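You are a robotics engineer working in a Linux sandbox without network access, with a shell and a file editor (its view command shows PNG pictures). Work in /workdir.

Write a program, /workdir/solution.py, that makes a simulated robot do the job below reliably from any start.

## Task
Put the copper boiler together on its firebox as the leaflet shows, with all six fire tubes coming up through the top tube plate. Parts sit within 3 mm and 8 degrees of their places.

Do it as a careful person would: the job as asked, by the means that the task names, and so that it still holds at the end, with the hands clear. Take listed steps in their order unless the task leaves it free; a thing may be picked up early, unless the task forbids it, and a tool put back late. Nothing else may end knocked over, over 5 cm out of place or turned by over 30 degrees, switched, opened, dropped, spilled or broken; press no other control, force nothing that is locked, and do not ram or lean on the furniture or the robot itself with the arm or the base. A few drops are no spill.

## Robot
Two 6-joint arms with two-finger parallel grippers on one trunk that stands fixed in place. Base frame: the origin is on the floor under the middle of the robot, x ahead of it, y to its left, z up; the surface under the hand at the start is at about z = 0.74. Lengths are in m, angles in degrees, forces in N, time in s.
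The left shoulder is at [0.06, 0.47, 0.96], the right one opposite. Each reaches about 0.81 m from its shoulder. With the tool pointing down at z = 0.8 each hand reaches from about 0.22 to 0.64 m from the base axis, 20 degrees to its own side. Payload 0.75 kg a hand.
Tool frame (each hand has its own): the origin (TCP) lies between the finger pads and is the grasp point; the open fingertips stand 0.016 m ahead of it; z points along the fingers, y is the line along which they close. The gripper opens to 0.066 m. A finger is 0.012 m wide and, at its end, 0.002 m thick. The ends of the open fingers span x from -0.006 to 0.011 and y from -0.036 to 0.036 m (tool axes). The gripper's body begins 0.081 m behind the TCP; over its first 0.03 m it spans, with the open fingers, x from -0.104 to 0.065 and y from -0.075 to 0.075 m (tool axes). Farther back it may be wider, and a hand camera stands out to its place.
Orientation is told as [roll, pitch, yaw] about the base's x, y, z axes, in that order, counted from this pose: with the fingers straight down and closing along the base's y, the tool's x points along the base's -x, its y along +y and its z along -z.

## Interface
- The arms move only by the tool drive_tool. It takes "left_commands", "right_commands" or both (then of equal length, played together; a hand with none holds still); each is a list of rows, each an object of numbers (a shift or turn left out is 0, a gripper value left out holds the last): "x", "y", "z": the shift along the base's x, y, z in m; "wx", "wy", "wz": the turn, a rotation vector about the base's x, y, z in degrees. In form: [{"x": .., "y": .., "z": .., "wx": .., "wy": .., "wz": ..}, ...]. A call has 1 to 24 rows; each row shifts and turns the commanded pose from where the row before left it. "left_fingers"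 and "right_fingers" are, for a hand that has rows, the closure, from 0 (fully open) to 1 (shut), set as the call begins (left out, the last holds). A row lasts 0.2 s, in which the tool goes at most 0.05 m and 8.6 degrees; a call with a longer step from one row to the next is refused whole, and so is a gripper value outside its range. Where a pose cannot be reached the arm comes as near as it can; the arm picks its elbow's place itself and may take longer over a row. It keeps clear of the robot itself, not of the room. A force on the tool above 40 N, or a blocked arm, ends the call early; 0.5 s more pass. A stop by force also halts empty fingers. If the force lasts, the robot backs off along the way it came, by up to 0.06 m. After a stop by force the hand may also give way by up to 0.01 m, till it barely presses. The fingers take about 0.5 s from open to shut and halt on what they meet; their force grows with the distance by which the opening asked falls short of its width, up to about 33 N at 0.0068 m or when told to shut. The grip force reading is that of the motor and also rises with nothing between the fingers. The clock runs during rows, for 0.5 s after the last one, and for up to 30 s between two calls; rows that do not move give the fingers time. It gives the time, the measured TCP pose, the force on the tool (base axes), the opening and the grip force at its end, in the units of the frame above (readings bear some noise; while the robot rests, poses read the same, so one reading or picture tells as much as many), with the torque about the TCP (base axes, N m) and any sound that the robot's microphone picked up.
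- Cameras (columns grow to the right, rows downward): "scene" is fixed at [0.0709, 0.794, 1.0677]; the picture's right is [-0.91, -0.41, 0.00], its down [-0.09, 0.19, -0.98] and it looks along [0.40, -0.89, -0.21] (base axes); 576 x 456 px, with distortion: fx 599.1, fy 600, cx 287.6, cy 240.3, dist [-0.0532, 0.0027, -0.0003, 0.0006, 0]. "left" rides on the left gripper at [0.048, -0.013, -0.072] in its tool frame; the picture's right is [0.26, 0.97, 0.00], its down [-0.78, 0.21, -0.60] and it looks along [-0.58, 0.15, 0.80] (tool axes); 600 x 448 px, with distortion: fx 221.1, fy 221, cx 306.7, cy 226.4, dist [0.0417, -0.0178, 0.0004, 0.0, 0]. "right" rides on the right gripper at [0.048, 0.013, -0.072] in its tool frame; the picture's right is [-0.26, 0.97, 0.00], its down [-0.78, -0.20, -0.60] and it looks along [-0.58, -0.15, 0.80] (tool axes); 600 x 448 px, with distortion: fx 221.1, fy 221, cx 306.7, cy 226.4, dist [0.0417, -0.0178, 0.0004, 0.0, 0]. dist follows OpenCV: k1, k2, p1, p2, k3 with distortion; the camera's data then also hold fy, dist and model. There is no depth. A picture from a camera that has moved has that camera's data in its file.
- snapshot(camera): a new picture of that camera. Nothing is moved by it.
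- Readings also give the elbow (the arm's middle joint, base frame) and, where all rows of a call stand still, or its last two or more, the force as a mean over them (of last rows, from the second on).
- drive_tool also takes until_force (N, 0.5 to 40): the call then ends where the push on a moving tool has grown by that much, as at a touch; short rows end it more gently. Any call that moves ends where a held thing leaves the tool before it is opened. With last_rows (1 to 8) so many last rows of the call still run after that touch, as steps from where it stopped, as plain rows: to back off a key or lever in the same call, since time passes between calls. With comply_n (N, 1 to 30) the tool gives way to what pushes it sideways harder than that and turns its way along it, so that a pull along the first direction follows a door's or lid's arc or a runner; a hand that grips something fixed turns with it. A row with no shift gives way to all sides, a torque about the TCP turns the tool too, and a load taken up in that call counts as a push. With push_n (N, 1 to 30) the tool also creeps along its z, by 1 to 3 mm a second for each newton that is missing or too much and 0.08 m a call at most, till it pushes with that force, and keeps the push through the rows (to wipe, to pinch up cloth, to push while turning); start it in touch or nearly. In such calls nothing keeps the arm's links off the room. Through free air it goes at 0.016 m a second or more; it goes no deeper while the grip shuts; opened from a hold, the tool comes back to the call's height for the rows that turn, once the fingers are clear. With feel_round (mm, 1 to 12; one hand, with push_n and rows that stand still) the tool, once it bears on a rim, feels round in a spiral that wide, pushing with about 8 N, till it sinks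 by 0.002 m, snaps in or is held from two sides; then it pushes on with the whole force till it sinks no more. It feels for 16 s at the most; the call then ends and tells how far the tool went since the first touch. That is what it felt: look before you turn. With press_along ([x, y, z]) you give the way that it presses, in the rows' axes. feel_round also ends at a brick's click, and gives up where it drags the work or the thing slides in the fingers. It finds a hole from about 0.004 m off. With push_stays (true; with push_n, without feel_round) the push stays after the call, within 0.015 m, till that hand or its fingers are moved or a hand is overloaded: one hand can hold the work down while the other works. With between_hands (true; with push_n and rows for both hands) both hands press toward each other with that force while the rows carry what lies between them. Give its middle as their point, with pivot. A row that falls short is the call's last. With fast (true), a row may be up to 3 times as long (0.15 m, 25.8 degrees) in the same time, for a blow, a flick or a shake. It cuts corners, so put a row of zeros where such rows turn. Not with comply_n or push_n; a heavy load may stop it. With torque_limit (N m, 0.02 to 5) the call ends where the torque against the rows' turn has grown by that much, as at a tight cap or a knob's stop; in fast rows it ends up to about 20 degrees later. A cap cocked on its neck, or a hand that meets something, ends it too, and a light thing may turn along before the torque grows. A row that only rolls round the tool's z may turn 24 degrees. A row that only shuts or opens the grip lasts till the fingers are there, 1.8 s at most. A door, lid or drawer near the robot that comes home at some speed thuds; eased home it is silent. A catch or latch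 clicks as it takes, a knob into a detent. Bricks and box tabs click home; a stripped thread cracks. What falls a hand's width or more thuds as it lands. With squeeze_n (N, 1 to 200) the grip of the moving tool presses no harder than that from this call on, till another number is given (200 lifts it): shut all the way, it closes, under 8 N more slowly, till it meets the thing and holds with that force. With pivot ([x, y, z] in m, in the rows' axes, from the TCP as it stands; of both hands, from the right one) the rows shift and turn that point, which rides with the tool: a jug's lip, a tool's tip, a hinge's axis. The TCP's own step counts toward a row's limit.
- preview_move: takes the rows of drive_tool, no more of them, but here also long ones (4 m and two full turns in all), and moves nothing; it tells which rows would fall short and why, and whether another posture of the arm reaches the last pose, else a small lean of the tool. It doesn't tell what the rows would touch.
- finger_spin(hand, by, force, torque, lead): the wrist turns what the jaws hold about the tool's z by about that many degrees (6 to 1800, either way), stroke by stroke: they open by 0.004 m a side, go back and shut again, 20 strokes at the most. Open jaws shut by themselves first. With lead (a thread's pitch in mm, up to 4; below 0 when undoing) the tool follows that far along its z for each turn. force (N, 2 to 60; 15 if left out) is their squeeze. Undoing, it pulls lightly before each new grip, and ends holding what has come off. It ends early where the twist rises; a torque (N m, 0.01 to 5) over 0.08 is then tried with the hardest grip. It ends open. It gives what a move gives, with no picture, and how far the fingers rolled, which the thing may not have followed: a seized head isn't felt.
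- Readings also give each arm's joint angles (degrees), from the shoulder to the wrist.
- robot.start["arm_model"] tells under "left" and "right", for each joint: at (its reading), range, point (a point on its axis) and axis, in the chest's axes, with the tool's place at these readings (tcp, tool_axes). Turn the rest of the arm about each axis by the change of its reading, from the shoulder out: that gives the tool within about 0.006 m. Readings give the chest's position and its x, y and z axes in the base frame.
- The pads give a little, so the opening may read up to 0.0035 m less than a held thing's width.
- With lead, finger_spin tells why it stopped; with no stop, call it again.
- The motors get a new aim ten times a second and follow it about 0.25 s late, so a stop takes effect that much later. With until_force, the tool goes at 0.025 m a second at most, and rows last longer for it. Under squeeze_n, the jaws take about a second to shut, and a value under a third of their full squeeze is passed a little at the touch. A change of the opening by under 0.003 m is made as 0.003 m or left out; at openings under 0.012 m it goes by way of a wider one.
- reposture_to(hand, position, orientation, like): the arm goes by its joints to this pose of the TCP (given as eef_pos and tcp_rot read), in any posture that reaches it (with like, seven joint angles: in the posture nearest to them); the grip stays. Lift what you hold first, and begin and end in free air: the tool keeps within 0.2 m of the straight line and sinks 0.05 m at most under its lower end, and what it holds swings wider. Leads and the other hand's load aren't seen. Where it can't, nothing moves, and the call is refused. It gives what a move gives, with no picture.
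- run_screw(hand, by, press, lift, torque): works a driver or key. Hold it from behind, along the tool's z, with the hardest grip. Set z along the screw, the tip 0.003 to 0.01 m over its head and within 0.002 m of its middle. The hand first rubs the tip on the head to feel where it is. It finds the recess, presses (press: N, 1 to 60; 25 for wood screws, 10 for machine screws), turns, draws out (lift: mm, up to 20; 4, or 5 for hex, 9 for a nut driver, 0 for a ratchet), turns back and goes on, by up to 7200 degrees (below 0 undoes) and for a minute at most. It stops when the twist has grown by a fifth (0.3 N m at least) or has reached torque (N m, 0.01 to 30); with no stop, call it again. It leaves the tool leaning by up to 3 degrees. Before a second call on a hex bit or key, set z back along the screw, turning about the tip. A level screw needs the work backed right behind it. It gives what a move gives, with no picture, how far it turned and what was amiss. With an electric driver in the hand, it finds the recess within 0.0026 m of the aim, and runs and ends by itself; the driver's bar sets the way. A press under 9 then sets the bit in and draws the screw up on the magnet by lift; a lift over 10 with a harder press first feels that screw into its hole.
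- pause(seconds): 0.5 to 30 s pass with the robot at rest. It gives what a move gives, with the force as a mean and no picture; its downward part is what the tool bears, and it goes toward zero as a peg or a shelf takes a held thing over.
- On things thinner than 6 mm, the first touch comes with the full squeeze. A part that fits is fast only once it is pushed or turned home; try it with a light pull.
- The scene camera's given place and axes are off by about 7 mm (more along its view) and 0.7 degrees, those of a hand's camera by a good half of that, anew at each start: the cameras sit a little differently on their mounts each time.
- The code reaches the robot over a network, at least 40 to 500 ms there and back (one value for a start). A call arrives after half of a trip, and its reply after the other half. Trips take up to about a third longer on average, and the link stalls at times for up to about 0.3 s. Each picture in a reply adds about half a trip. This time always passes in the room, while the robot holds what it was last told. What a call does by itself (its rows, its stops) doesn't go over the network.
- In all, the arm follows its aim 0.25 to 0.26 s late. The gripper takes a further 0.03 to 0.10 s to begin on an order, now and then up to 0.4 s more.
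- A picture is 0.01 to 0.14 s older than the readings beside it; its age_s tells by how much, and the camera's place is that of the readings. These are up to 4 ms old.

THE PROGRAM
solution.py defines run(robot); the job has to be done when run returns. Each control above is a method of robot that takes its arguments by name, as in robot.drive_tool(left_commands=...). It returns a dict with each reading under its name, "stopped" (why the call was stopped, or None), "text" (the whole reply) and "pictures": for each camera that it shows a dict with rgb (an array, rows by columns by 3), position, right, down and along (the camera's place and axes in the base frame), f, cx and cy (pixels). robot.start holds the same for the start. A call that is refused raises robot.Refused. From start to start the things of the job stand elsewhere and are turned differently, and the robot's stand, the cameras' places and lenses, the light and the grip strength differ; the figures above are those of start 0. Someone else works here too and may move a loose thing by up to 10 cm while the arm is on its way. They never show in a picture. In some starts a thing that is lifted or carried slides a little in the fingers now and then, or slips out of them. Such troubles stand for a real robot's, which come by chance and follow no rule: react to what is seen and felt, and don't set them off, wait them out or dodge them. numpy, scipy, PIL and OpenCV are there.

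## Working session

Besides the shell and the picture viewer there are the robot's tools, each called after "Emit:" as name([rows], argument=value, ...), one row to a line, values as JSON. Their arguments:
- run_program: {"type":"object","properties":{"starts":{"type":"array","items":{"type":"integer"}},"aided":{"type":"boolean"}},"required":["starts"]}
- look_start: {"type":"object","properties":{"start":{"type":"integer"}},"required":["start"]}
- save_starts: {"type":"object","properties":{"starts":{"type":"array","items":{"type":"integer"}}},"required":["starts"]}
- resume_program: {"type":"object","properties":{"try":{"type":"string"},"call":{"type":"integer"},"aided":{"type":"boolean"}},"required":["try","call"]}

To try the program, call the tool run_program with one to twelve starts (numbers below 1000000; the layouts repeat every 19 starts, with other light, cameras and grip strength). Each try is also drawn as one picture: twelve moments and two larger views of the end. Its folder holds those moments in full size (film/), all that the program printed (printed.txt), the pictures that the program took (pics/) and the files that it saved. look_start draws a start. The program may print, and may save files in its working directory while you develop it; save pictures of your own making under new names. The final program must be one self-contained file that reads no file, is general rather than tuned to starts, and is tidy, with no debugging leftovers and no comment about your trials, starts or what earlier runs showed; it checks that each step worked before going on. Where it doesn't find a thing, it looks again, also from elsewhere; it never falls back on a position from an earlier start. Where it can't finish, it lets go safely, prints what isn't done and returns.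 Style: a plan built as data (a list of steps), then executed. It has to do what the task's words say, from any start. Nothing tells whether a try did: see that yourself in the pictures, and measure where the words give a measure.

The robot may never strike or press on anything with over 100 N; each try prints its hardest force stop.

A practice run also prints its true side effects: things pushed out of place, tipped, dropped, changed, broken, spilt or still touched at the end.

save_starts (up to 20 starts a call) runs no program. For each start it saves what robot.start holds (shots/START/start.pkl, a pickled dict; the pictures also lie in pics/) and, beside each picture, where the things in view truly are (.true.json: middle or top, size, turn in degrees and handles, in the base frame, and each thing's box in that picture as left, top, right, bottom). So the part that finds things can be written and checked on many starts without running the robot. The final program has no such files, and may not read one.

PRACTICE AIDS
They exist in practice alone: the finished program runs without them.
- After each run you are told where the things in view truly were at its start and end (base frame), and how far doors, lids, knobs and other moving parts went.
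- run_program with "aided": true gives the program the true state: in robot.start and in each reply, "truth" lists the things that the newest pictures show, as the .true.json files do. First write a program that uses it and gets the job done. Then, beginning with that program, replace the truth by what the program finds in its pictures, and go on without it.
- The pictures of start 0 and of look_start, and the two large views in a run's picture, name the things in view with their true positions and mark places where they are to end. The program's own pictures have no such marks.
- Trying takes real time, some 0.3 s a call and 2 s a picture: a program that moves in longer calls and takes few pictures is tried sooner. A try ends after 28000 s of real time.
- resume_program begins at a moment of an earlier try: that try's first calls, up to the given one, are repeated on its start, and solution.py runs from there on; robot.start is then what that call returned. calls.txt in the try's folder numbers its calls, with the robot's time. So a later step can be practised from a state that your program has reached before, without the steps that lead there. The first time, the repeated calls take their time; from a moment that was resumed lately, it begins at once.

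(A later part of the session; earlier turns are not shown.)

View /workdir/v/a.png

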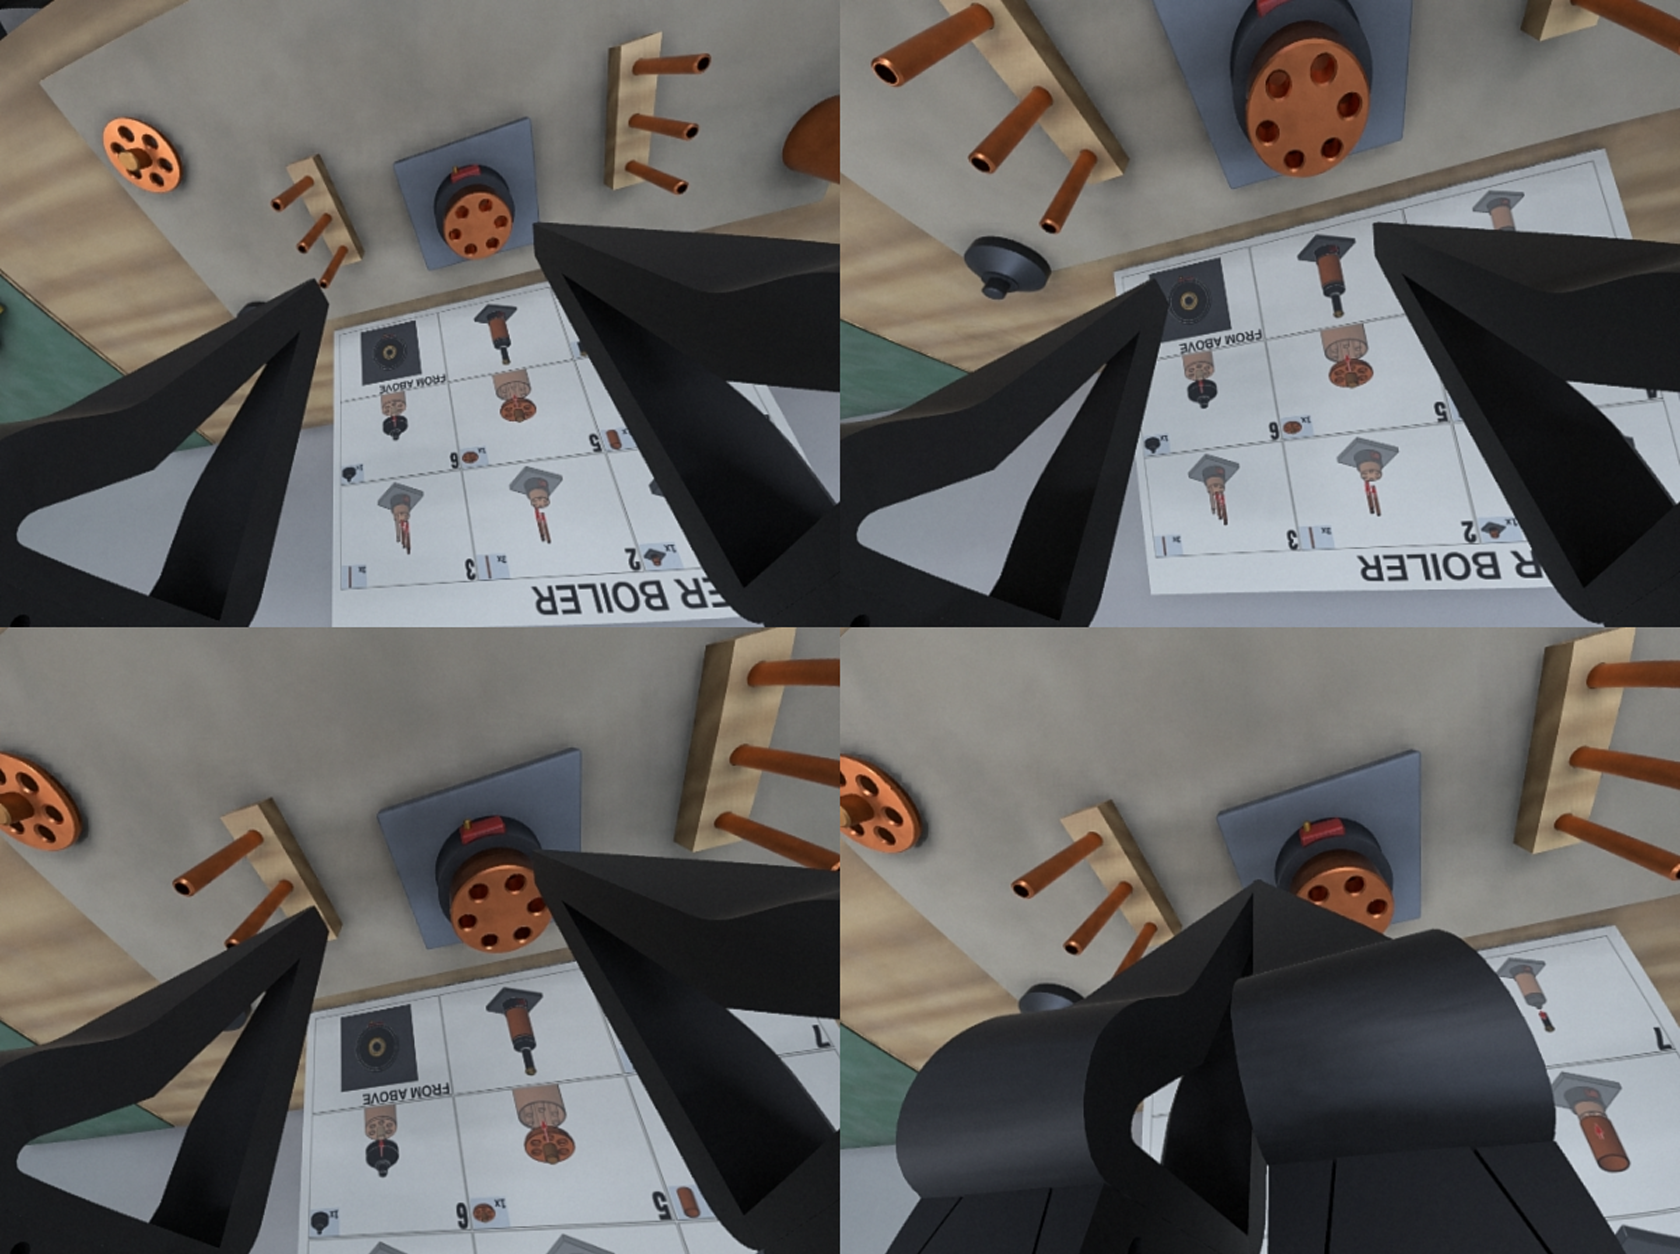

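```bash
mkdir -p /workdir/dev; cd /workdir/dev; cat > explib.py <<'EOF'
import numpy as np, pickle
from scipy.spatial.transform import Rotation as Rot
R0=np.diag([-1.,1,-1])
def rv(w): return Rot.from_rotvec(w).as_matrix()
def lg(R): return Rot.from_matrix(R).as_rotvec()
def T_(R,p):
    T=np.eye(4);T[:3,:3]=R;T[:3,3]=p;return T
def pose(r,h):
    return T_(Rot.from_euler('xyz',r[h+'_tcp_rot'],degrees=True).as_matrix()@R0,r[h+'_eef_pos'])
IDX=[0,1,3,4,5,6]
class Kin:
    def __init__(s,start,h):
        m=start['arm_model'][h]
        s.q0=np.radians(np.array(m['at'])[IDX]); s.lim=np.radians(np.array(m['range'])[IDX])
        s.pt=np.array(m['point'])[IDX]+[0,0,0.96]; s.ax=np.array(m['axis'])[IDX]; s.ax/=np.linalg.norm(s.ax,axis=1)[:,None]
        s.T0=T_(Rot.from_matrix(np.array(m['tool_axes']).T).as_matrix(),np.array(m['tcp'])+[0,0,0.96])
    def fk(s,q,jac=False):
        T=np.eye(4);P=[];A=[]
        for i in range(6):
            P.append(T[:3,:3]@s.pt[i]+T[:3,3]);A.append(T[:3,:3]@s.ax[i])
            R=rv(s.ax[i]*(q[i]-s.q0[i]));T=T@T_(R,s.pt[i]-R@s.pt[i])
        T=T@s.T0
        if not jac: return T
        A=np.array(A);P=np.array(P)
        return T,np.vstack([np.cross(A,T[:3,3]-P).T,A.T])
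    def ik(s,T,q):
        q=np.array(q,float)
        for _ in range(60):
            F,J=s.fk(q,True)
            e=np.r_[T[:3,3]-F[:3,3],lg(T[:3,:3]@F[:3,:3].T)]
            if np.abs(e).max()<1e-6: break
            d=np.linalg.solve(J.T@J+1e-6*np.eye(6),J.T@e)
            q+=d*min(1,0.3/np.abs(d).max())
        return q,np.abs(e).max()
def tilted(h,p,tilt,daz=0,roll=0):
    sh=np.array([0.06,0.47 if h=='left' else -0.47])
    az=np.arctan2(p[1]-sh[1],p[0]-sh[0])+np.radians(daz)
    return T_(rv([0,0,az])@rv([0,-np.radians(tilt),0])@R0@rv([0,0,np.radians(roll)]),p)
class X:
    def __init__(s,robot):
        s.robot=robot;s.r=robot.start;s.log=[]
        s.cmd={h:pose(s.r,h) for h in ('left','right')}
        s.kin={h:Kin(s.r,h) for h in s.cmd}
        s.log.append(dict(tag='start',r=s.r,cmd=dict(s.cmd)))
    def go(s,h,T,tag='',still=0,step=0.025,**k):
        d=T[:3,3]-s.cmd[h][:3,3];w=np.degrees(lg(T[:3,:3]@s.cmd[h][:3,:3].T))
        n=int(max(1,np.ceil(np.linalg.norm(d)/step),np.ceil(np.linalg.norm(w)/6)))
        n=min(n,24-still)
        rows=[dict(zip(['x','y','z','wx','wy','wz'],map(float,np.r_[d,w]/n)))]*n+[dict(x=0.)]*still
        s.r=s.robot.drive_tool(**{h+'_commands':rows},**k)
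        s.cmd[h]=T
        for l in s.r['text'].split('\n'):
            if 'reach' in l or 'stop' in l or 'sound' in l or 'short' in l: print(tag,l)
        s.log.append(dict(tag=tag,h=h,r=s.r,cmd=dict(s.cmd)))
        return s.r
    def shift(s,h,d,tag='',**k):
        T=s.cmd[h].copy();T[:3,3]+=d
        return s.go(h,T,tag,**k)
    def snap(s,c,tag=''):
        r=s.robot.snapshot(camera=c)
        s.log.append(dict(tag=tag,cam=c,pic=r['pictures'][c],r=s.r,truth=r.get('truth'),cmd=dict(s.cmd)))
        return r['pictures'][c]
    def save(s): pickle.dump(s.log,open('log.pkl','wb'))
EOF
cat > e1.py <<'EOF'
def run(robot):
    x=X(robot)
    fb=np.array([t for t in robot.start['truth'] if 'firebox' in t['name']][0]['centre'])
    x.go('left',tilted('left',[0.33,0.25,1.0],30),'park')
    for h in ('right','left'):
        p=fb+[0,0,0.13]
        x.go(h,tilted(h,p+[0,0,0.04],50),'a')
        x.go(h,tilted(h,p,50),'a')
        for i in range(3): x.shift(h,[0,0,0],'hold')
        x.snap(h,'s')
        u=x.cmd[h][:3,1]; v=np.cross(u,[0,0,1]); 
        for nm,ax in (('lat',u),('rad',v),('z',np.array([0,0,1.]))):
            for sg,n in ((1,10),(-1,20),(1,10)):
                for i in range(n): x.shift(h,ax*0.002*sg,nm)
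                x.snap(h,nm)
        x.go(h,tilted(h,[0.33,0.25 if h=='left' else -0.3,1.0],30),'park')
    x.save()
EOF
cat explib.py e1.py > ../solution.py
```

```text
(no output)
```

Emit:
run_program(starts=[4], aided=true)

```text
start 4: the program ran to its end; ended at 256 s after 273 calls; force stops 0; side effects: none; picture: runs/004_start4/film.png
truly, at the start (base frame, m): copper fire tube middle [0.371, 0.052, 0.795], turned -90.0 degrees; copper fire tube middle [0.371, -0.218, 0.795], turned -90.0 degrees; copper fire tube middle [0.405, 0.052, 0.795], turned -90.0 degrees; copper fire tube middle [0.405, -0.218, 0.795], turned -90.0 degrees; copper fire tube middle [0.439, 0.052, 0.795], turned -90.0 degrees; copper fire tube middle [0.439, -0.218, 0.795], turned -90.0 degrees; copper boiler shell middle [0.503, 0.209, 0.794], turned 94.0 degrees; top tube plate middle [0.343, -0.395, 0.762], turned -39.0 degrees; black smoke hood middle [0.464, -0.382, 0.769], turned 165.0 degrees; brass topped funnel pipe middle [0.395, 0.177, 0.781], turned 70.0 degrees; boiler firebox middle [0.435, -0.083, 0.784], turned -90.0 degrees; boiler kit board middle [0.385, -0.083, 0.754], turned -90.0 degrees; boiler leaflet middle [0.648, -0.134, 0.873], turned -90.0 degrees
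truly, at the end (base frame, m): copper fire tube middle [0.371, 0.052, 0.795], turned -90.0 degrees; copper fire tube middle [0.371, -0.218, 0.795], turned -90.0 degrees; copper fire tube middle [0.405, 0.052, 0.795], turned -90.0 degrees; copper fire tube middle [0.405, -0.218, 0.795], turned -90.0 degrees; copper fire tube middle [0.439, 0.052, 0.795], turned -90.0 degrees; copper fire tube middle [0.439, -0.218, 0.795], turned -90.0 degrees; copper boiler shell middle [0.503, 0.209, 0.794], turned 94.0 degrees; top tube plate middle [0.343, -0.395, 0.762], turned -39.0 degrees; black smoke hood middle [0.464, -0.382, 0.769], turned 165.0 degrees; brass topped funnel pipe middle [0.395, 0.177, 0.781], turned 70.0 degrees; boiler firebox middle [0.435, -0.083, 0.784], turned -90.0 degrees; boiler kit board middle [0.385, -0.083, 0.754], turned -90.0 degrees; boiler leaflet middle [0.648, -0.134, 0.873], turned -90.0 degrees
```

```bash
python3 -c "import matplotlib" 
```

```text
Traceback (most recent call last):
  File "<string>", line 1, in <module>
    import matplotlib
ModuleNotFoundError: No module named 'matplotlib'
```

```bash
cd /workdir/dev; cat > a1.py <<'EOF'
from explib import *
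import sys
np.set_printoptions(precision=2,suppress=True,linewidth=200,sign=' ')
L=pickle.load(open(sys.argv[1]+'/log.pkl','rb'))
K={h:Kin(L[0]['r'],h) for h in ('left','right')}
n=0
for e in L[1:]:
    if 'h' not in e or e['h']!=sys.argv[2]: continue
    h=e['h'];r=e['r'];k=K[h]
    q=np.radians(np.array(r[h+'_joint angles'])[IDX])
    M=pose(r,h);C=e['cmd'][h]
    qc,_=k.ik(C,q); qm,_=k.ik(M,q)
    n+=1
    if n<8 or n%3==0:
      print(e['tag'].ljust(5),'err mm',(M[:3,3]-C[:3,3])*1000,'qc',np.degrees(qc)[:3],'dq',np.degrees(qm-qc),'F',r[h+'_contact_force'], 'fk-err %.1f'%(1000*np.linalg.norm(k.fk(q)[:3,3]-M[:3,3])))
EOF
python3 a1.py ../runs/004_start4 right
```

```text
a     err mm [-1.   1.   7.3] qc [  45.91   13.71  107.35] dq [-0.23 -0.72 -0.36  6.    0.83 -5.93] F [0.9, -0.5, 2.4] fk-err 0.2
a     err mm [ 0.   1.1  8.1] qc [  45.91   17.99  109.93] dq [ -0.32  -0.82  -0.36  20.53   0.98 -21.16] F [0.9, 0.2, 2.5] fk-err 0.3
hold  err mm [-0.1  1.   7.4] qc [  45.91   17.99  109.93] dq [ -0.31  -0.76  -0.35  19.98   1.   -20.08] F [1.5, -0.8, 2.4] fk-err 0.7
hold  err mm [-0.1  0.8  7. ] qc [  45.91   17.99  109.93] dq [ -0.34  -0.73  -0.29  20.78   0.93 -20.9 ] F [0.3, 0.4, 1.6] fk-err 0.5
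hold  err mm [-0.1  0.5  6.4] qc [  45.91   17.99  109.93] dq [ -0.37  -0.7   -0.21  22.05   0.82 -22.2 ] F [0.1, 0.1, 2.0] fk-err 0.4
lat   err mm [ 1.24 -0.59  6.3 ] qc [  46.21   17.99  109.93] dq [ -0.64  -0.67  -0.24  28.24   0.8  -28.49] F [2.0, -0.3, 3.3] fk-err 0.6
lat   err mm [ 2.27 -1.58  6.4 ] qc [  46.5    18.    109.92] dq [ -0.91  -0.68  -0.17  37.4    0.67 -37.76] F [0.9, -0.1, 2.2] fk-err 0.3
lat   err mm [ 2.45 -1.87  5.8 ] qc [  47.1    18.01  109.91] dq [ -1.03  -0.63  -0.1   44.59   0.31 -44.96] F [1.4, -0.9, 2.4] fk-err 0.2
lat   err mm [ 2.75 -3.04  5.  ] qc [  47.99   18.03  109.87] dq [ -1.19  -0.65   0.06  46.39  -0.23 -46.81] F [0.3, 0.2, 1.8] fk-err 0.3
lat   err mm [ 3.46 -4.02  4.1 ] qc [  48.88   18.07  109.8 ] dq [ -1.36  -0.6    0.12  42.98  -0.74 -43.5 ] F [-1.3, -2.8, 1.4] fk-err 0.5
lat   err mm [ 0.75 -1.24  3.6 ] qc [  47.99   18.03  109.87] dq [ -0.64  -0.49   0.07  29.41  -0.31 -29.73] F [-1.0, -1.1, 1.1] fk-err 0.5
lat   err mm [ 0.55 -1.07  3.2 ] qc [  47.1    18.01  109.91] dq [ -0.53  -0.44   0.01  27.67   0.14 -27.99] F [-0.7, -1.9, 2.3] fk-err 0.4
lat   err mm [ 0.24 -0.89  2.9 ] qc [  46.21   17.99  109.93] dq [ -0.48  -0.41  -0.04  24.32   0.56 -24.61] F [-1.7, -0.6, 1.3] fk-err 0.4
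lat   err mm [-0.17 -0.42  2.9 ] qc [  45.31   18.    109.93] dq [ -0.31  -0.39  -0.06  13.57   0.69 -13.62] F [0.0, -0.2, 1.0] fk-err 0.0
lat   err mm [-0.28 -0.84  2.3 ] qc [  44.42   18.01  109.9 ] dq [-0.35 -0.37 -0.01  8.87  0.87 -8.88] F [-2.6, -0.3, 0.5] fk-err 0.3
lat   err mm [-0.19 -0.87  2.6 ] qc [  43.53   18.04  109.86] dq [-0.36 -0.4   0.02  5.78  0.85 -5.86] F [-1.2, -0.4, 0.9] fk-err 0.9
lat   err mm [ 1.27 -2.37  2.3 ] qc [  43.23   18.06  109.84] dq [-0.72 -0.35  0.02  8.62  1.12 -8.67] F [0.6, 0.6, 1.2] fk-err 0.5
lat   err mm [ 1.68 -2.05  2.5 ] qc [  44.12   18.02  109.89] dq [ -0.76  -0.3   -0.1   13.49   1.16 -13.62] F [0.7, -1.0, 1.1] fk-err 0.9
lat   err mm [ 1.29 -2.02  2.  ] qc [  45.01   18.    109.92] dq [ -0.77  -0.29   0.01  22.93   0.97 -23.08] F [0.5, -2.2, 1.1] fk-err 0.5
lat   err mm [ 2.8 -3.   2. ] qc [  45.91   17.99  109.93] dq [ -1.04  -0.25  -0.06  33.44   0.8  -33.75] F [1.6, -1.4, 1.1] fk-err 0.5
rad   err mm [ 1.12 -4.81  2.6 ] qc [  45.91   18.89  108.46] dq [ -1.02  -0.69   0.58  30.21   0.44 -30.57] F [-4.7, -4.4, 1.4] fk-err 0.7
rad   err mm [ 0.45 -5.12  2.8 ] qc [  45.91   19.8   106.97] dq [ -0.96  -0.82   0.82  25.99   0.15 -26.37] F [-4.9, -4.8, 1.3] fk-err 0.5
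rad   err mm [ 0.57 -4.73  2.4 ] qc [  45.91   20.7   105.46] dq [ -0.83  -0.72   0.69  17.86   0.12 -18.1 ] F [-5.6, -4.6, 0.4] fk-err 0.7
rad   err mm [ 3.27 -1.69  2.9 ] qc [  45.91   20.4   105.96] dq [ -0.85  -0.16  -0.36  18.16   0.63 -18.4 ] F [0.1, -0.4, 1.8] fk-err 0.6
rad   err mm [ 3.74 -1.08 -3.7 ] qc [  45.91   19.49  107.47] dq [ -0.86   0.73  -0.69  20.58   0.82 -20.77] F [4.0, 3.3, -1.2] fk-err 0.3
rad   err mm [  1.92  -2.27 -13.2 ] qc [  45.91   18.59  108.95] dq [ -0.79   1.55  -0.39  23.72   0.71 -23.95] F [6.2, 5.1, -3.2] fk-err 0.3
rad   err mm [  1.69  -2.06 -13.  ] qc [  45.91   17.69  110.42] dq [ -0.77   1.54  -0.38  28.76   0.77 -28.92] F [6.5, 3.7, -2.5] fk-err 0.4
rad   err mm [  1.87  -1.65 -12.3 ] qc [  45.91   16.8   111.86] dq [ -0.71   1.53  -0.5   30.66   0.88 -30.78] F [5.0, 5.7, -3.9] fk-err 0.3
rad   err mm [  1.84  -1.55 -11.6 ] qc [  45.91   15.91  113.3 ] dq [ -0.69   1.47  -0.54  36.65   1.04 -36.83] F [5.9, 5.1, -1.8] fk-err 0.3
rad   err mm [  2.02  -1.04 -10.3 ] qc [  45.91   15.02  114.72] dq [ -0.67   1.39  -0.77  38.72   1.46 -38.88] F [5.4, 5.2, -3.3] fk-err 0.2
rad   err mm [-0.86 -4.35 -7.9 ] qc [  45.91   15.91  113.3 ] dq [ -0.73   0.44   0.48  46.94   0.8  -47.27] F [-2.7, -0.4, -0.3] fk-err 0.9
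rad   err mm [-0.23 -3.55  0.5 ] qc [  45.91   16.8   111.86] dq [ -0.76  -0.45   0.56  43.84   0.53 -44.18] F [-4.6, -3.4, 1.4] fk-err 0.4
rad   err mm [ 0.09 -3.76  3.2 ] qc [  45.91   17.69  110.42] dq [ -0.83  -0.77   0.67  39.52   0.31 -39.77] F [-5.6, -3.9, 1.4] fk-err 0.3
z     err mm [-0.6 -4.2 -2.3] qc [  45.91   17.53  109.72] dq [ -0.83  -0.23   0.68  28.64   0.34 -28.95] F [-4.5, -2.0, -0.2] fk-err 0.4
z     err mm [-0.1 -4.7 -7.9] qc [  45.91   16.85  109.38] dq [ -0.88   0.43   0.58  20.64   0.26 -20.97] F [-2.9, -2.0, -2.3] fk-err 0.3
z     err mm [  0.4  -4.8 -13.1] qc [  45.91   16.19  109.02] dq [ -0.9    1.07   0.4   15.47   0.32 -15.74] F [-0.9, -0.5, -3.4] fk-err 0.9
z     err mm [  0.5  -4.7 -14.1] qc [  45.91   15.97  108.89] dq [ -0.9    1.21   0.22  13.66   0.63 -13.93] F [-0.1, 0.4, -2.4] fk-err 0.9
z     err mm [ 1.8 -2.9 -4.8] qc [  45.91   16.63  109.26] dq [ -0.85   0.46  -0.09  16.3    0.63 -16.54] F [2.1, 2.1, 0.6] fk-err 0.6
z     err mm [ 3.  -1.2  3.4] qc [  45.91   17.3   109.61] dq [ -0.83  -0.19  -0.43  20.7    0.78 -21.06] F [3.6, 0.6, 1.0] fk-err 0.4
z     err mm [ 3.8 -0.5  8.6] qc [  45.91   17.99  109.93] dq [ -0.84  -0.65  -0.62  26.58   1.   -26.96] F [0.9, 0.1, 2.7] fk-err 0.6
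z     err mm [ 3.6 -0.9  8.6] qc [  45.91   18.7   110.23] dq [ -0.83  -0.73  -0.55  34.51   1.19 -34.82] F [1.1, -1.0, 2.7] fk-err 0.2
z     err mm [ 4.  -1.4  9.9] qc [  45.91   19.42  110.51] dq [ -0.79  -0.92  -0.64  40.12   1.53 -40.55] F [2.3, -0.8, 2.1] fk-err 0.1
z     err mm [ 3.1 -1.3  8.4] qc [  45.92   20.16  110.8 ] dq [  -0.5    -0.85   -0.62 -138.19   -0.3   138.  ] F [0.8, -1.6, 1.7] fk-err 0.6
z     err mm [ 2.2 -0.9  3.3] qc [  45.91   19.92  110.68] dq [ -0.38  -0.28  -0.49  43.72   1.12 -43.97] F [-0.9, -0.3, 0.2] fk-err 0.7
z     err mm [ 0.9 -1.3 -4.3] qc [  45.91   19.18  110.42] dq [ -0.42   0.48  -0.13  44.23   0.51 -44.63] F [0.5, 0.5, 0.1] fk-err 0.6
z     err mm [  0.   -2.4 -11.5] qc [  45.91   18.46  110.13] dq [ -0.59   1.15   0.22  42.68   0.16 -43.19] F [1.8, 2.1, -2.3] fk-err 0.6
park  err mm [ 5.6  1.1  0.6] qc [ 32.21 -24.16 130.62] dq [-1.1   1.17 -1.09  1.73  0.15 -2.47] F [4.8, 3.8, -0.1] fk-err 0.4
```

```bash
cd /workdir/dev; python3 - <<'EOF'
import pickle,cv2,numpy as np
L=pickle.load(open('../runs/004_start4/log.pkl','rb'))
P=[e for e in L if 'pic' in e]
print(len(P))
ims=[P[i]['pic']['rgb'][:,:,::-1] for i in (0,8,10,18)]
cv2.imwrite('/workdir/v/a.png',cv2.resize(np.vstack([np.hstack(ims[:2]),np.hstack(ims[2:])]),None,fx=1.2,fy=1.2,interpolation=cv2.INTER_CUBIC))
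EOF
python3 a1.py ../runs/004_start4 left | cut -c1-130 | awk 'NR%2==0'
```

```text
20
a     err mm [-0.1  4.6 -0.6] qc [ 55.85  36.65  69.37] dq [-0.59 -0.58  0.85  3.03  0.36 -2.71] F [-6.0, 8.1, -0.1] fk-err 0.6
hold  err mm [ 1.6  1.6  4.5] qc [ 55.85  39.46  72.33] dq [-0.58 -0.41 -0.22  3.96  0.77 -3.82] F [0.5, -1.5, 3.3] fk-err 0.7
hold  err mm [ 1.2  1.6  3.8] qc [ 55.85  39.46  72.33] dq [-0.54 -0.37 -0.19  3.87  0.81 -3.71] F [-0.1, -0.1, 2.7] fk-err 0.5
lat   err mm [-1.27 -0.37  2.9 ] qc [ 55.18  39.47  72.32] dq [-0.27 -0.3  -0.04  3.91  0.43 -3.84] F [2.0, -2.1, 1.6] fk-err 0.5
lat   err mm [-2.4 -0.7  1.2] qc [ 53.85  39.53  72.22] dq [-0.15 -0.23  0.19  3.64  0.2  -3.51] F [-3.5, 4.0, -0.2] fk-err 0.5
lat   err mm [ 1.52  2.49 -1.2 ] qc [ 54.74  39.48  72.3 ] dq [-0.68 -0.04  0.16  4.64  0.33 -4.74] F [3.0, -1.7, 1.3] fk-err 0.3
lat   err mm [ 0.86  2.02 -2.1 ] qc [ 56.07  39.46  72.33] dq [-0.55  0.03  0.16  4.1   0.24 -4.14] F [-2.2, 2.3, 1.0] fk-err 0.4
lat   err mm [ 0.49  2.36 -3.  ] qc [ 57.41  39.5   72.26] dq [-0.49  0.01  0.33  3.7   0.1  -3.72] F [0.1, 1.9, 0.8] fk-err 0.2
lat   err mm [-3.61 -0.04 -4.1 ] qc [ 57.41  39.5   72.26] dq [-0.03  0.05  0.47  3.15 -0.08 -2.96] F [-0.5, -0.5, 1.5] fk-err 0.7
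lat   err mm [-2.84  0.12 -4.5 ] qc [ 56.07  39.46  72.33] dq [-0.15  0.15  0.39  3.66 -0.01 -3.59] F [0.0, -0.9, 1.0] fk-err 0.3
rad   err mm [-3.21  1.88 -1.3 ] qc [ 55.85  41.5   68.55] dq [-0.23 -0.51  1.06  3.63 -0.21 -3.53] F [-5.9, 7.8, 0.4] fk-err 0.2
rad   err mm [-1.1 -0.7 -1. ] qc [ 55.85  43.21  65.35] dq [-0.25  0.16 -0.26  3.27  0.43 -3.22] F [1.1, -2.3, 1.0] fk-err 0.3
rad   err mm [ -1.97   0.97 -26.2 ] qc [ 55.85  40.67  70.09] dq [-0.26  2.39 -0.43  3.45  0.58 -3.31] F [5.8, -9.5, -1.8] fk-err 
rad   err mm [ -1.93   1.03 -25.3 ] qc [ 55.85  38.29  74.5 ] dq [-0.3   2.3  -0.32  4.2   0.46 -4.16] F [6.0, -9.6, -1.8] fk-err 
rad   err mm [ -1.5   0.8 -23.6] qc [ 55.85  36.02  78.65] dq [-0.33  2.24 -0.41  4.76  0.52 -4.76] F [6.3, -8.7, -2.0] fk-err 0.4
rad   err mm [-2.59  3.12 -7.8 ] qc [ 55.85  37.52  75.91] dq [-0.36  0.08  0.98  4.5  -0.11 -4.64] F [-3.3, 5.5, -0.8] fk-err 0.9
z     err mm [-1.9  1.8 -2.4] qc [ 55.85  39.3   72.21] dq [-0.31 -0.22  0.68  3.76 -0.02 -3.73] F [-4.4, 7.6, 0.6] fk-err 0.5
z     err mm [ -2.    2.4 -13.8] qc [ 55.85  38.39  71.44] dq [-0.38  0.76  0.72  3.9  -0.14 -3.88] F [-3.4, 4.6, -1.4] fk-err 0.3
z     err mm [ -1.4   1.6 -10. ] qc [ 55.85  38.39  71.44] dq [-0.34  0.67  0.12  3.42  0.55 -3.39] F [-0.6, 0.5, 0.0] fk-err 0.4
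z     err mm [-0.4 -0.2  2.5] qc [ 55.85  39.3   72.21] dq [-0.33 -0.18 -0.24  3.77  0.55 -3.67] F [0.7, -2.3, 2.8] fk-err 0.3
z     err mm [-0.5  0.1  5.2] qc [ 55.85  40.28  72.88] dq [-0.34 -0.54  0.04  4.19  0.34 -4.12] F [-0.3, -1.5, 3.7] fk-err 0.4
z     err mm [-0.6  0.2  2. ] qc [ 55.85  40.96  73.27] dq [-0.33 -0.28  0.18  4.42  0.06 -4.43] F [1.6, -0.5, 1.4] fk-err 0.6
z     err mm [ -2.6   2.9 -13.7] qc [ 55.85  39.95  72.67] dq [-0.31  0.7   0.84  4.02 -0.19 -4.01] F [0.0, 0.0, -1.1] fk-err 0.6
```

View /workdir/v/a.png

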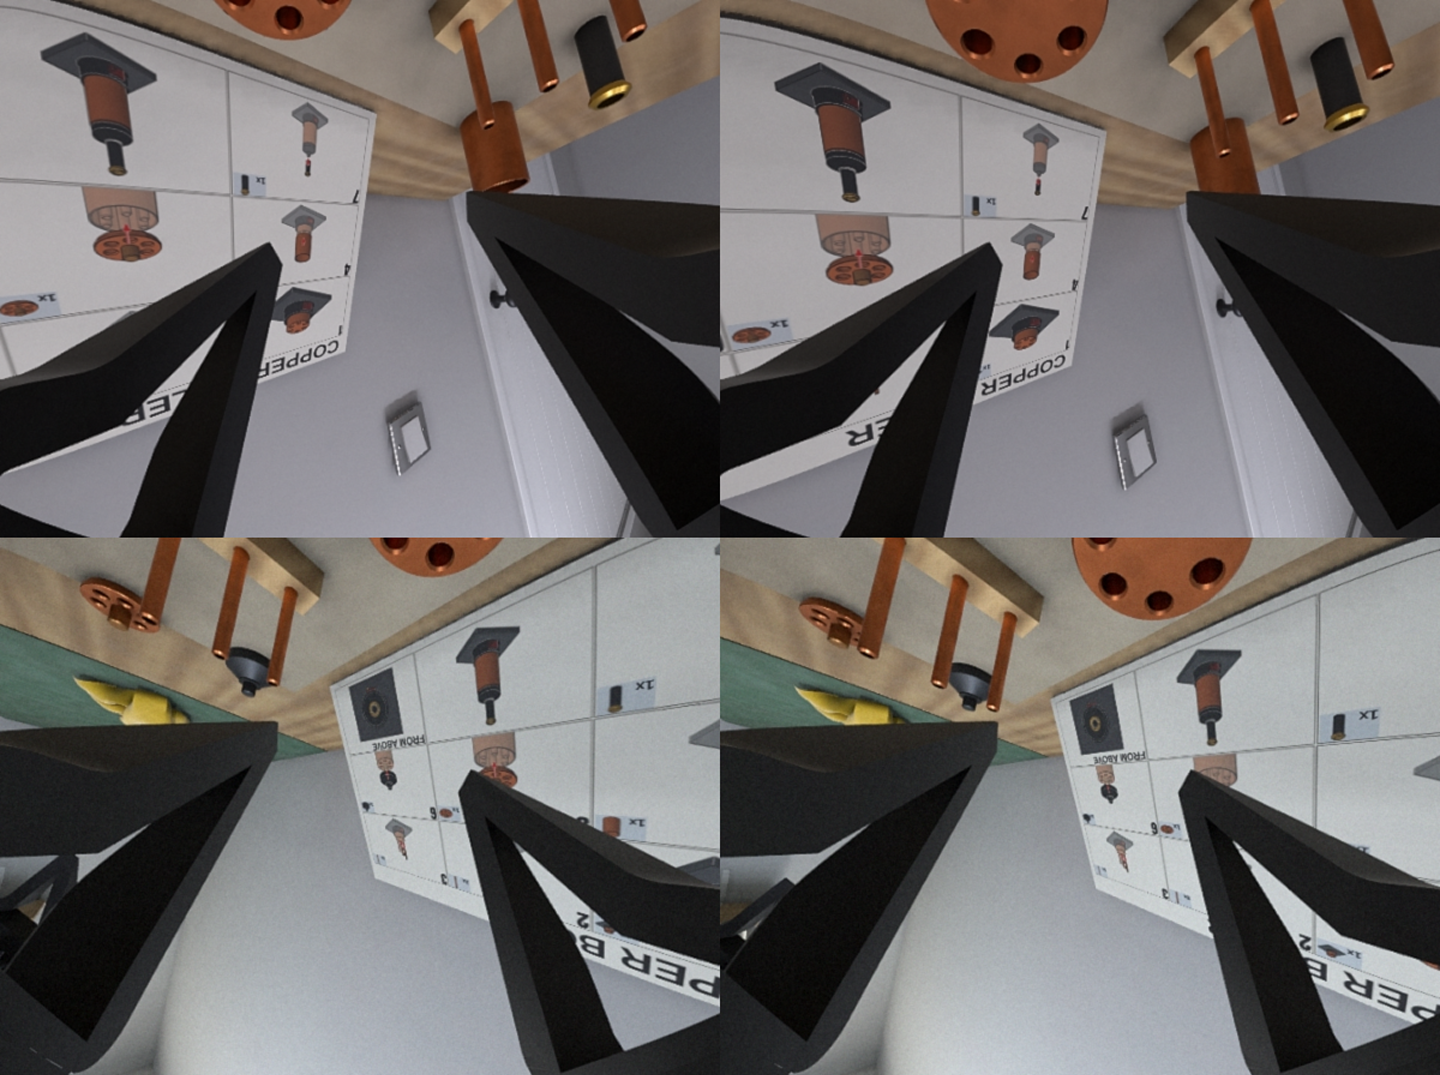

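```bash
cd /workdir/dev; cat >> explib.py <<'EOF'
def mount(h):
    s=1 if h=='left' else -1
    return s
def camT(p):
    R=np.array([p['right'],p['down'],p['along']]).T
    U,_,V=np.linalg.svd(R)
    return T_(U@V,p['position'])
class Y(X):
    def __init__(s,robot):
        X.__init__(s,robot)
        s.up={h:np.radians([0.3,0.7,0.5,0.4,0.4,0.3]) for h in s.cmd}
        s.dn={h:-np.radians([0.3,1.6,0.7,0.4,0.4,0.3]) for h in s.cmd}
        s.mnt={h:np.linalg.inv(pose(s.r,h))@camT(s.r['pictures'][h]) for h in s.cmd}
    def q(s,h):
        k=s.kin[h];q0=np.radians(np.array(s.r[h+'_joint angles'])[IDX]);T=pose(s.r,h)
        F,J=k.fk(q0,True)
        e=np.r_[T[:3,3]-F[:3,3],lg(T[:3,:3]@F[:3,:3].T)]
        W=np.r_[[1/1e-4]*3,[1/7e-4]*3]
        return q0+np.linalg.lstsq(np.vstack([J*W[:,None],np.eye(6)/6e-4]),np.r_[e*W,np.zeros(6)],rcond=None)[0]
    def rows(s,h,Ts,tag,**k):
        rows=[];C=s.cmd[h]
        for T in Ts:
            d=T[:3,3]-C[:3,3];w=np.degrees(lg(T[:3,:3]@C[:3,:3].T))
            n=int(max(1,np.ceil(np.linalg.norm(d)/0.045),np.ceil(np.linalg.norm(w)/8)))
            rows+=[dict(zip(['x','y','z','wx','wy','wz'],map(float,np.r_[d,w]/n)))]*n;C=T
        s.r=s.robot.drive_tool(**{h+'_commands':rows},**k);s.cmd[h]=C
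        for l in s.r['text'].split('\n'):
            if 'reach' in l or 'stop' in l or 'sound' in l or 'short' in l: print(tag,l)
    def home(s,h,T):
        rpy=Rot.from_matrix(T[:3,:3]@R0).as_euler('xyz',degrees=True)
        s.r=s.robot.reposture_to(hand=h,position=list(map(float,T[:3,3])),orientation=list(map(float,rpy)));s.cmd[h]=T
        s.log.append(dict(tag='home',h=h,r=s.r,cmd=dict(s.cmd)))
    def move(s,h,T,tag='',step=0.025,hold=2,**kw):
        k=s.kin[h];q0=s.q(h);A=k.fk(q0)
        d=T[:3,3]-A[:3,3];w=lg(T[:3,:3]@A[:3,:3].T)
        n=int(min(18,max(1,np.ceil(np.linalg.norm(d)/step),np.ceil(np.degrees(np.linalg.norm(w))/5))))
        q=q0;Ts=[];mid=(s.up[h]+s.dn[h])/2
        for i in range(1,n+1):
            qn,e=k.ik(T_(rv(w*i/n)@A[:3,:3],A[:3,3]+d*i/n),q)
            if e>1e-3: print('IK fail',tag,e); return
            dq=qn-q;q=qn
            lag=np.where(dq>5e-4,s.up[h],np.where(dq<-5e-4,s.dn[h],mid))
            Ts.append(k.fk(q+lag))
        Ts+=[Ts[-1]]*hold+[k.fk(q+mid)]
        s.rows(h,Ts,tag,**kw)
        q1=s.q(h);err=q-q1
        s.log.append(dict(tag=tag,h=h,r=s.r,cmd=dict(s.cmd),q0=q0,qt=q,q1=q1,lag=lag,dq=dq,mid=mid,T=T,n=n))
        s.up[h]=s.up[h]+np.where(dq>5e-4,0.7*np.clip(err,-0.01,0.01),0)
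        s.dn[h]=s.dn[h]+np.where(dq<-5e-4,0.7*np.clip(err,-0.01,0.01),0)
        return pose(s.r,h)[:3,3]-T[:3,3]
    def view(s,h,tgt,dist,tilt,px=(306,150),daz=0):
        T=tilted(h,tgt,tilt,daz);C=T@s.mnt[h]
        ray=C[:3,:3]@np.array([(px[0]-306.7)/221,(px[1]-226.4)/221,1]);ray/=np.linalg.norm(ray)
        T[:3,3]+=np.array(tgt)-ray*dist-C[:3,3]
        return T
EOF
cat > e2.py <<'EOF'
def run(robot):
    x=Y(robot);rng=np.random.default_rng(1)
    tr={t['name']:np.array(t['centre']) for t in robot.start['truth']}
    fb=tr['boiler firebox']+[0,0,0.035]
    park={'left':tilted('left',[0.30,0.27,1.0],15),'right':tilted('right',[0.30,-0.27,1.0],15)}
    for h in park: x.home(h,park[h])
    for h in ('right','left'):
        n=0
        while n<14:
            T=x.view(h,fb,rng.uniform(0.11,0.26),rng.uniform(0,38),(rng.uniform(230,380),rng.uniform(70,170)),rng.uniform(-15,15))
            q,e=x.kin[h].ik(T,x.q(h))
            if e>1e-4 or T[2,3]<0.885 or q[2]<0.5 or q[4]<0.25: continue
            n+=1
            for i in range(4):
                e=x.move(h,T,'v%d'%i)
            x.snap(h,'fb')
            if n%4==0:
                for j in range(3):
                    T=T.copy();T[:3,3]+=rng.normal(0,0.003,3)
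                    for i in range(3): x.move(h,T,'f%d'%i)
                    x.snap(h,'fine')
        x.move(h,park[h],'park')
    for h,nm in (('right','top tube plate'),('right','black smoke hood'),('left','copper boiler shell'),('left','brass topped funnel pipe')):
        for dist,tilt,daz,py in ((0.2,10,0,150),(0.13,5,-30,150),(0.13,20,0,150),(0.14,35,30,170)):
            T=x.view(h,tr[nm],dist+(0.03 if h=='left' else 0),tilt,(306,py),daz)
            T[2,3]=max(T[2,3],0.875 if h=='left' else 0.83)
            x.move(h,T,'v0');x.move(h,T,'v1')
            x.snap(h,nm)
        T=T.copy();T[2,3]=0.95;x.move(h,T,'up')
    x.save()
EOF
cat explib.py e2.py > ../solution.py
```

```text
(no output)
```

Emit:
run_program(starts=[4,9], aided=true)

```text
start 4: the program ran to its end; ended at 388 s after 268 calls; force stops 0; side effects: none; picture: runs/005_start4/film.png
truly, at the start (base frame, m): copper fire tube middle [0.371, 0.052, 0.795], turned -90.0 degrees; copper fire tube middle [0.371, -0.218, 0.795], turned -90.0 degrees; copper fire tube middle [0.405, 0.052, 0.795], turned -90.0 degrees; copper fire tube middle [0.405, -0.218, 0.795], turned -90.0 degrees; copper fire tube middle [0.439, 0.052, 0.795], turned -90.0 degrees; copper fire tube middle [0.439, -0.218, 0.795], turned -90.0 degrees; copper boiler shell middle [0.503, 0.209, 0.794], turned 94.0 degrees; top tube plate middle [0.343, -0.395, 0.762], turned -39.0 degrees; black smoke hood middle [0.464, -0.382, 0.769], turned 165.0 degrees; brass topped funnel pipe middle [0.395, 0.177, 0.781], turned 70.0 degrees; boiler firebox middle [0.435, -0.083, 0.784], turned -90.0 degrees; boiler kit board middle [0.385, -0.083, 0.754], turned -90.0 degrees; boiler leaflet middle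 [0.648, -0.134, 0.873], turned -90.0 degrees
truly, at the end (base frame, m): copper fire tube middle [0.371, 0.052, 0.795], turned -90.0 degrees; copper fire tube middle [0.371, -0.218, 0.795], turned -90.0 degrees; copper fire tube middle [0.405, 0.052, 0.795], turned -90.0 degrees; copper fire tube middle [0.405, -0.218, 0.795], turned -90.0 degrees; copper fire tube middle [0.439, 0.052, 0.795], turned -90.0 degrees; copper fire tube middle [0.439, -0.218, 0.795], turned -90.0 degrees; copper boiler shell middle [0.503, 0.209, 0.794], turned 94.0 degrees; top tube plate middle [0.343, -0.395, 0.762], turned -39.0 degrees; black smoke hood middle [0.464, -0.382, 0.769], turned 165.0 degrees; brass topped funnel pipe middle [0.395, 0.177, 0.781], turned 70.0 degrees; boiler firebox middle [0.435, -0.083, 0.784], turned -90.0 degrees; boiler kit board middle [0.385, -0.083, 0.754], turned -90.0 degrees; boiler leaflet middle [0.648, -0.134, 0.873], turned -90.0 degrees

start 9: the program ran to its end; ended at 421 s after 268 calls; force stops 0; side effects: none; picture: runs/005_start9/film.png
truly, at the start (base frame, m): copper fire tube middle [0.321, 0.102, 0.795], turned -90.0 degrees; copper fire tube middle [0.321, -0.168, 0.795], turned -90.0 degrees; copper fire tube middle [0.355, 0.102, 0.795], turned -90.0 degrees; copper fire tube middle [0.355, -0.168, 0.795], turned -90.0 degrees; copper fire tube middle [0.389, 0.102, 0.795], turned -90.0 degrees; copper fire tube middle [0.389, -0.168, 0.795], turned -90.0 degrees; copper boiler shell middle [0.389, 0.275, 0.794], turned 93.0 degrees; top tube plate middle [0.323, -0.297, 0.762], turned 178.0 degrees; black smoke hood middle [0.429, -0.334, 0.769], turned -24.0 degrees; brass topped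 funnel pipe middle [0.322, 0.243, 0.781], turned -26.0 degrees; boiler firebox middle [0.385, -0.033, 0.784], turned -90.0 degrees; boiler kit board middle [0.335, -0.033, 0.754], turned -90.0 degrees; boiler leaflet middle [0.593, -0.016, 0.873], turned -90.0 degrees
truly, at the end (base frame, m): copper fire tube middle [0.321, 0.102, 0.795], turned -90.0 degrees; copper fire tube middle [0.321, -0.168, 0.795], turned -90.0 degrees; copper fire tube middle [0.355, 0.102, 0.795], turned -90.0 degrees; copper fire tube middle [0.355, -0.168, 0.795], turned -90.0 degrees; copper fire tube middle [0.389, 0.102, 0.795], turned -90.0 degrees; copper fire tube middle [0.389, -0.168, 0.795], turned -90.0 degrees; copper boiler shell middle [0.389, 0.275, 0.794], turned 93.0 degrees; top tube plate middle [0.323, -0.297, 0.762], turned 178.0 degrees; black smoke hood middle [0.429, -0.334, 0.769], turned -24.0 degrees; brass topped funnel pipe middle [0.322, 0.243, 0.781], turned -26.0 degrees; boiler firebox middle [0.385, -0.033, 0.784], turned -90.0 degrees; boiler kit board middle [0.335, -0.033, 0.754], turned -90.0 degrees; boiler leaflet middle [0.593, -0.016, 0.873], turned -90.0 degrees; yellow duster middle [0.328, -0.725, 0.766], its own corners [[0.304, -0.771, 0.741], [0.218, -0.711, 0.744], [0.363, -0.732, 0.81], [0.379, -0.812, 0.747]], 19% lying open
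```

```bash
ls /workdir/runs
```

```text
002_start11
003_start0
004_start4
005_start4
005_start9
```

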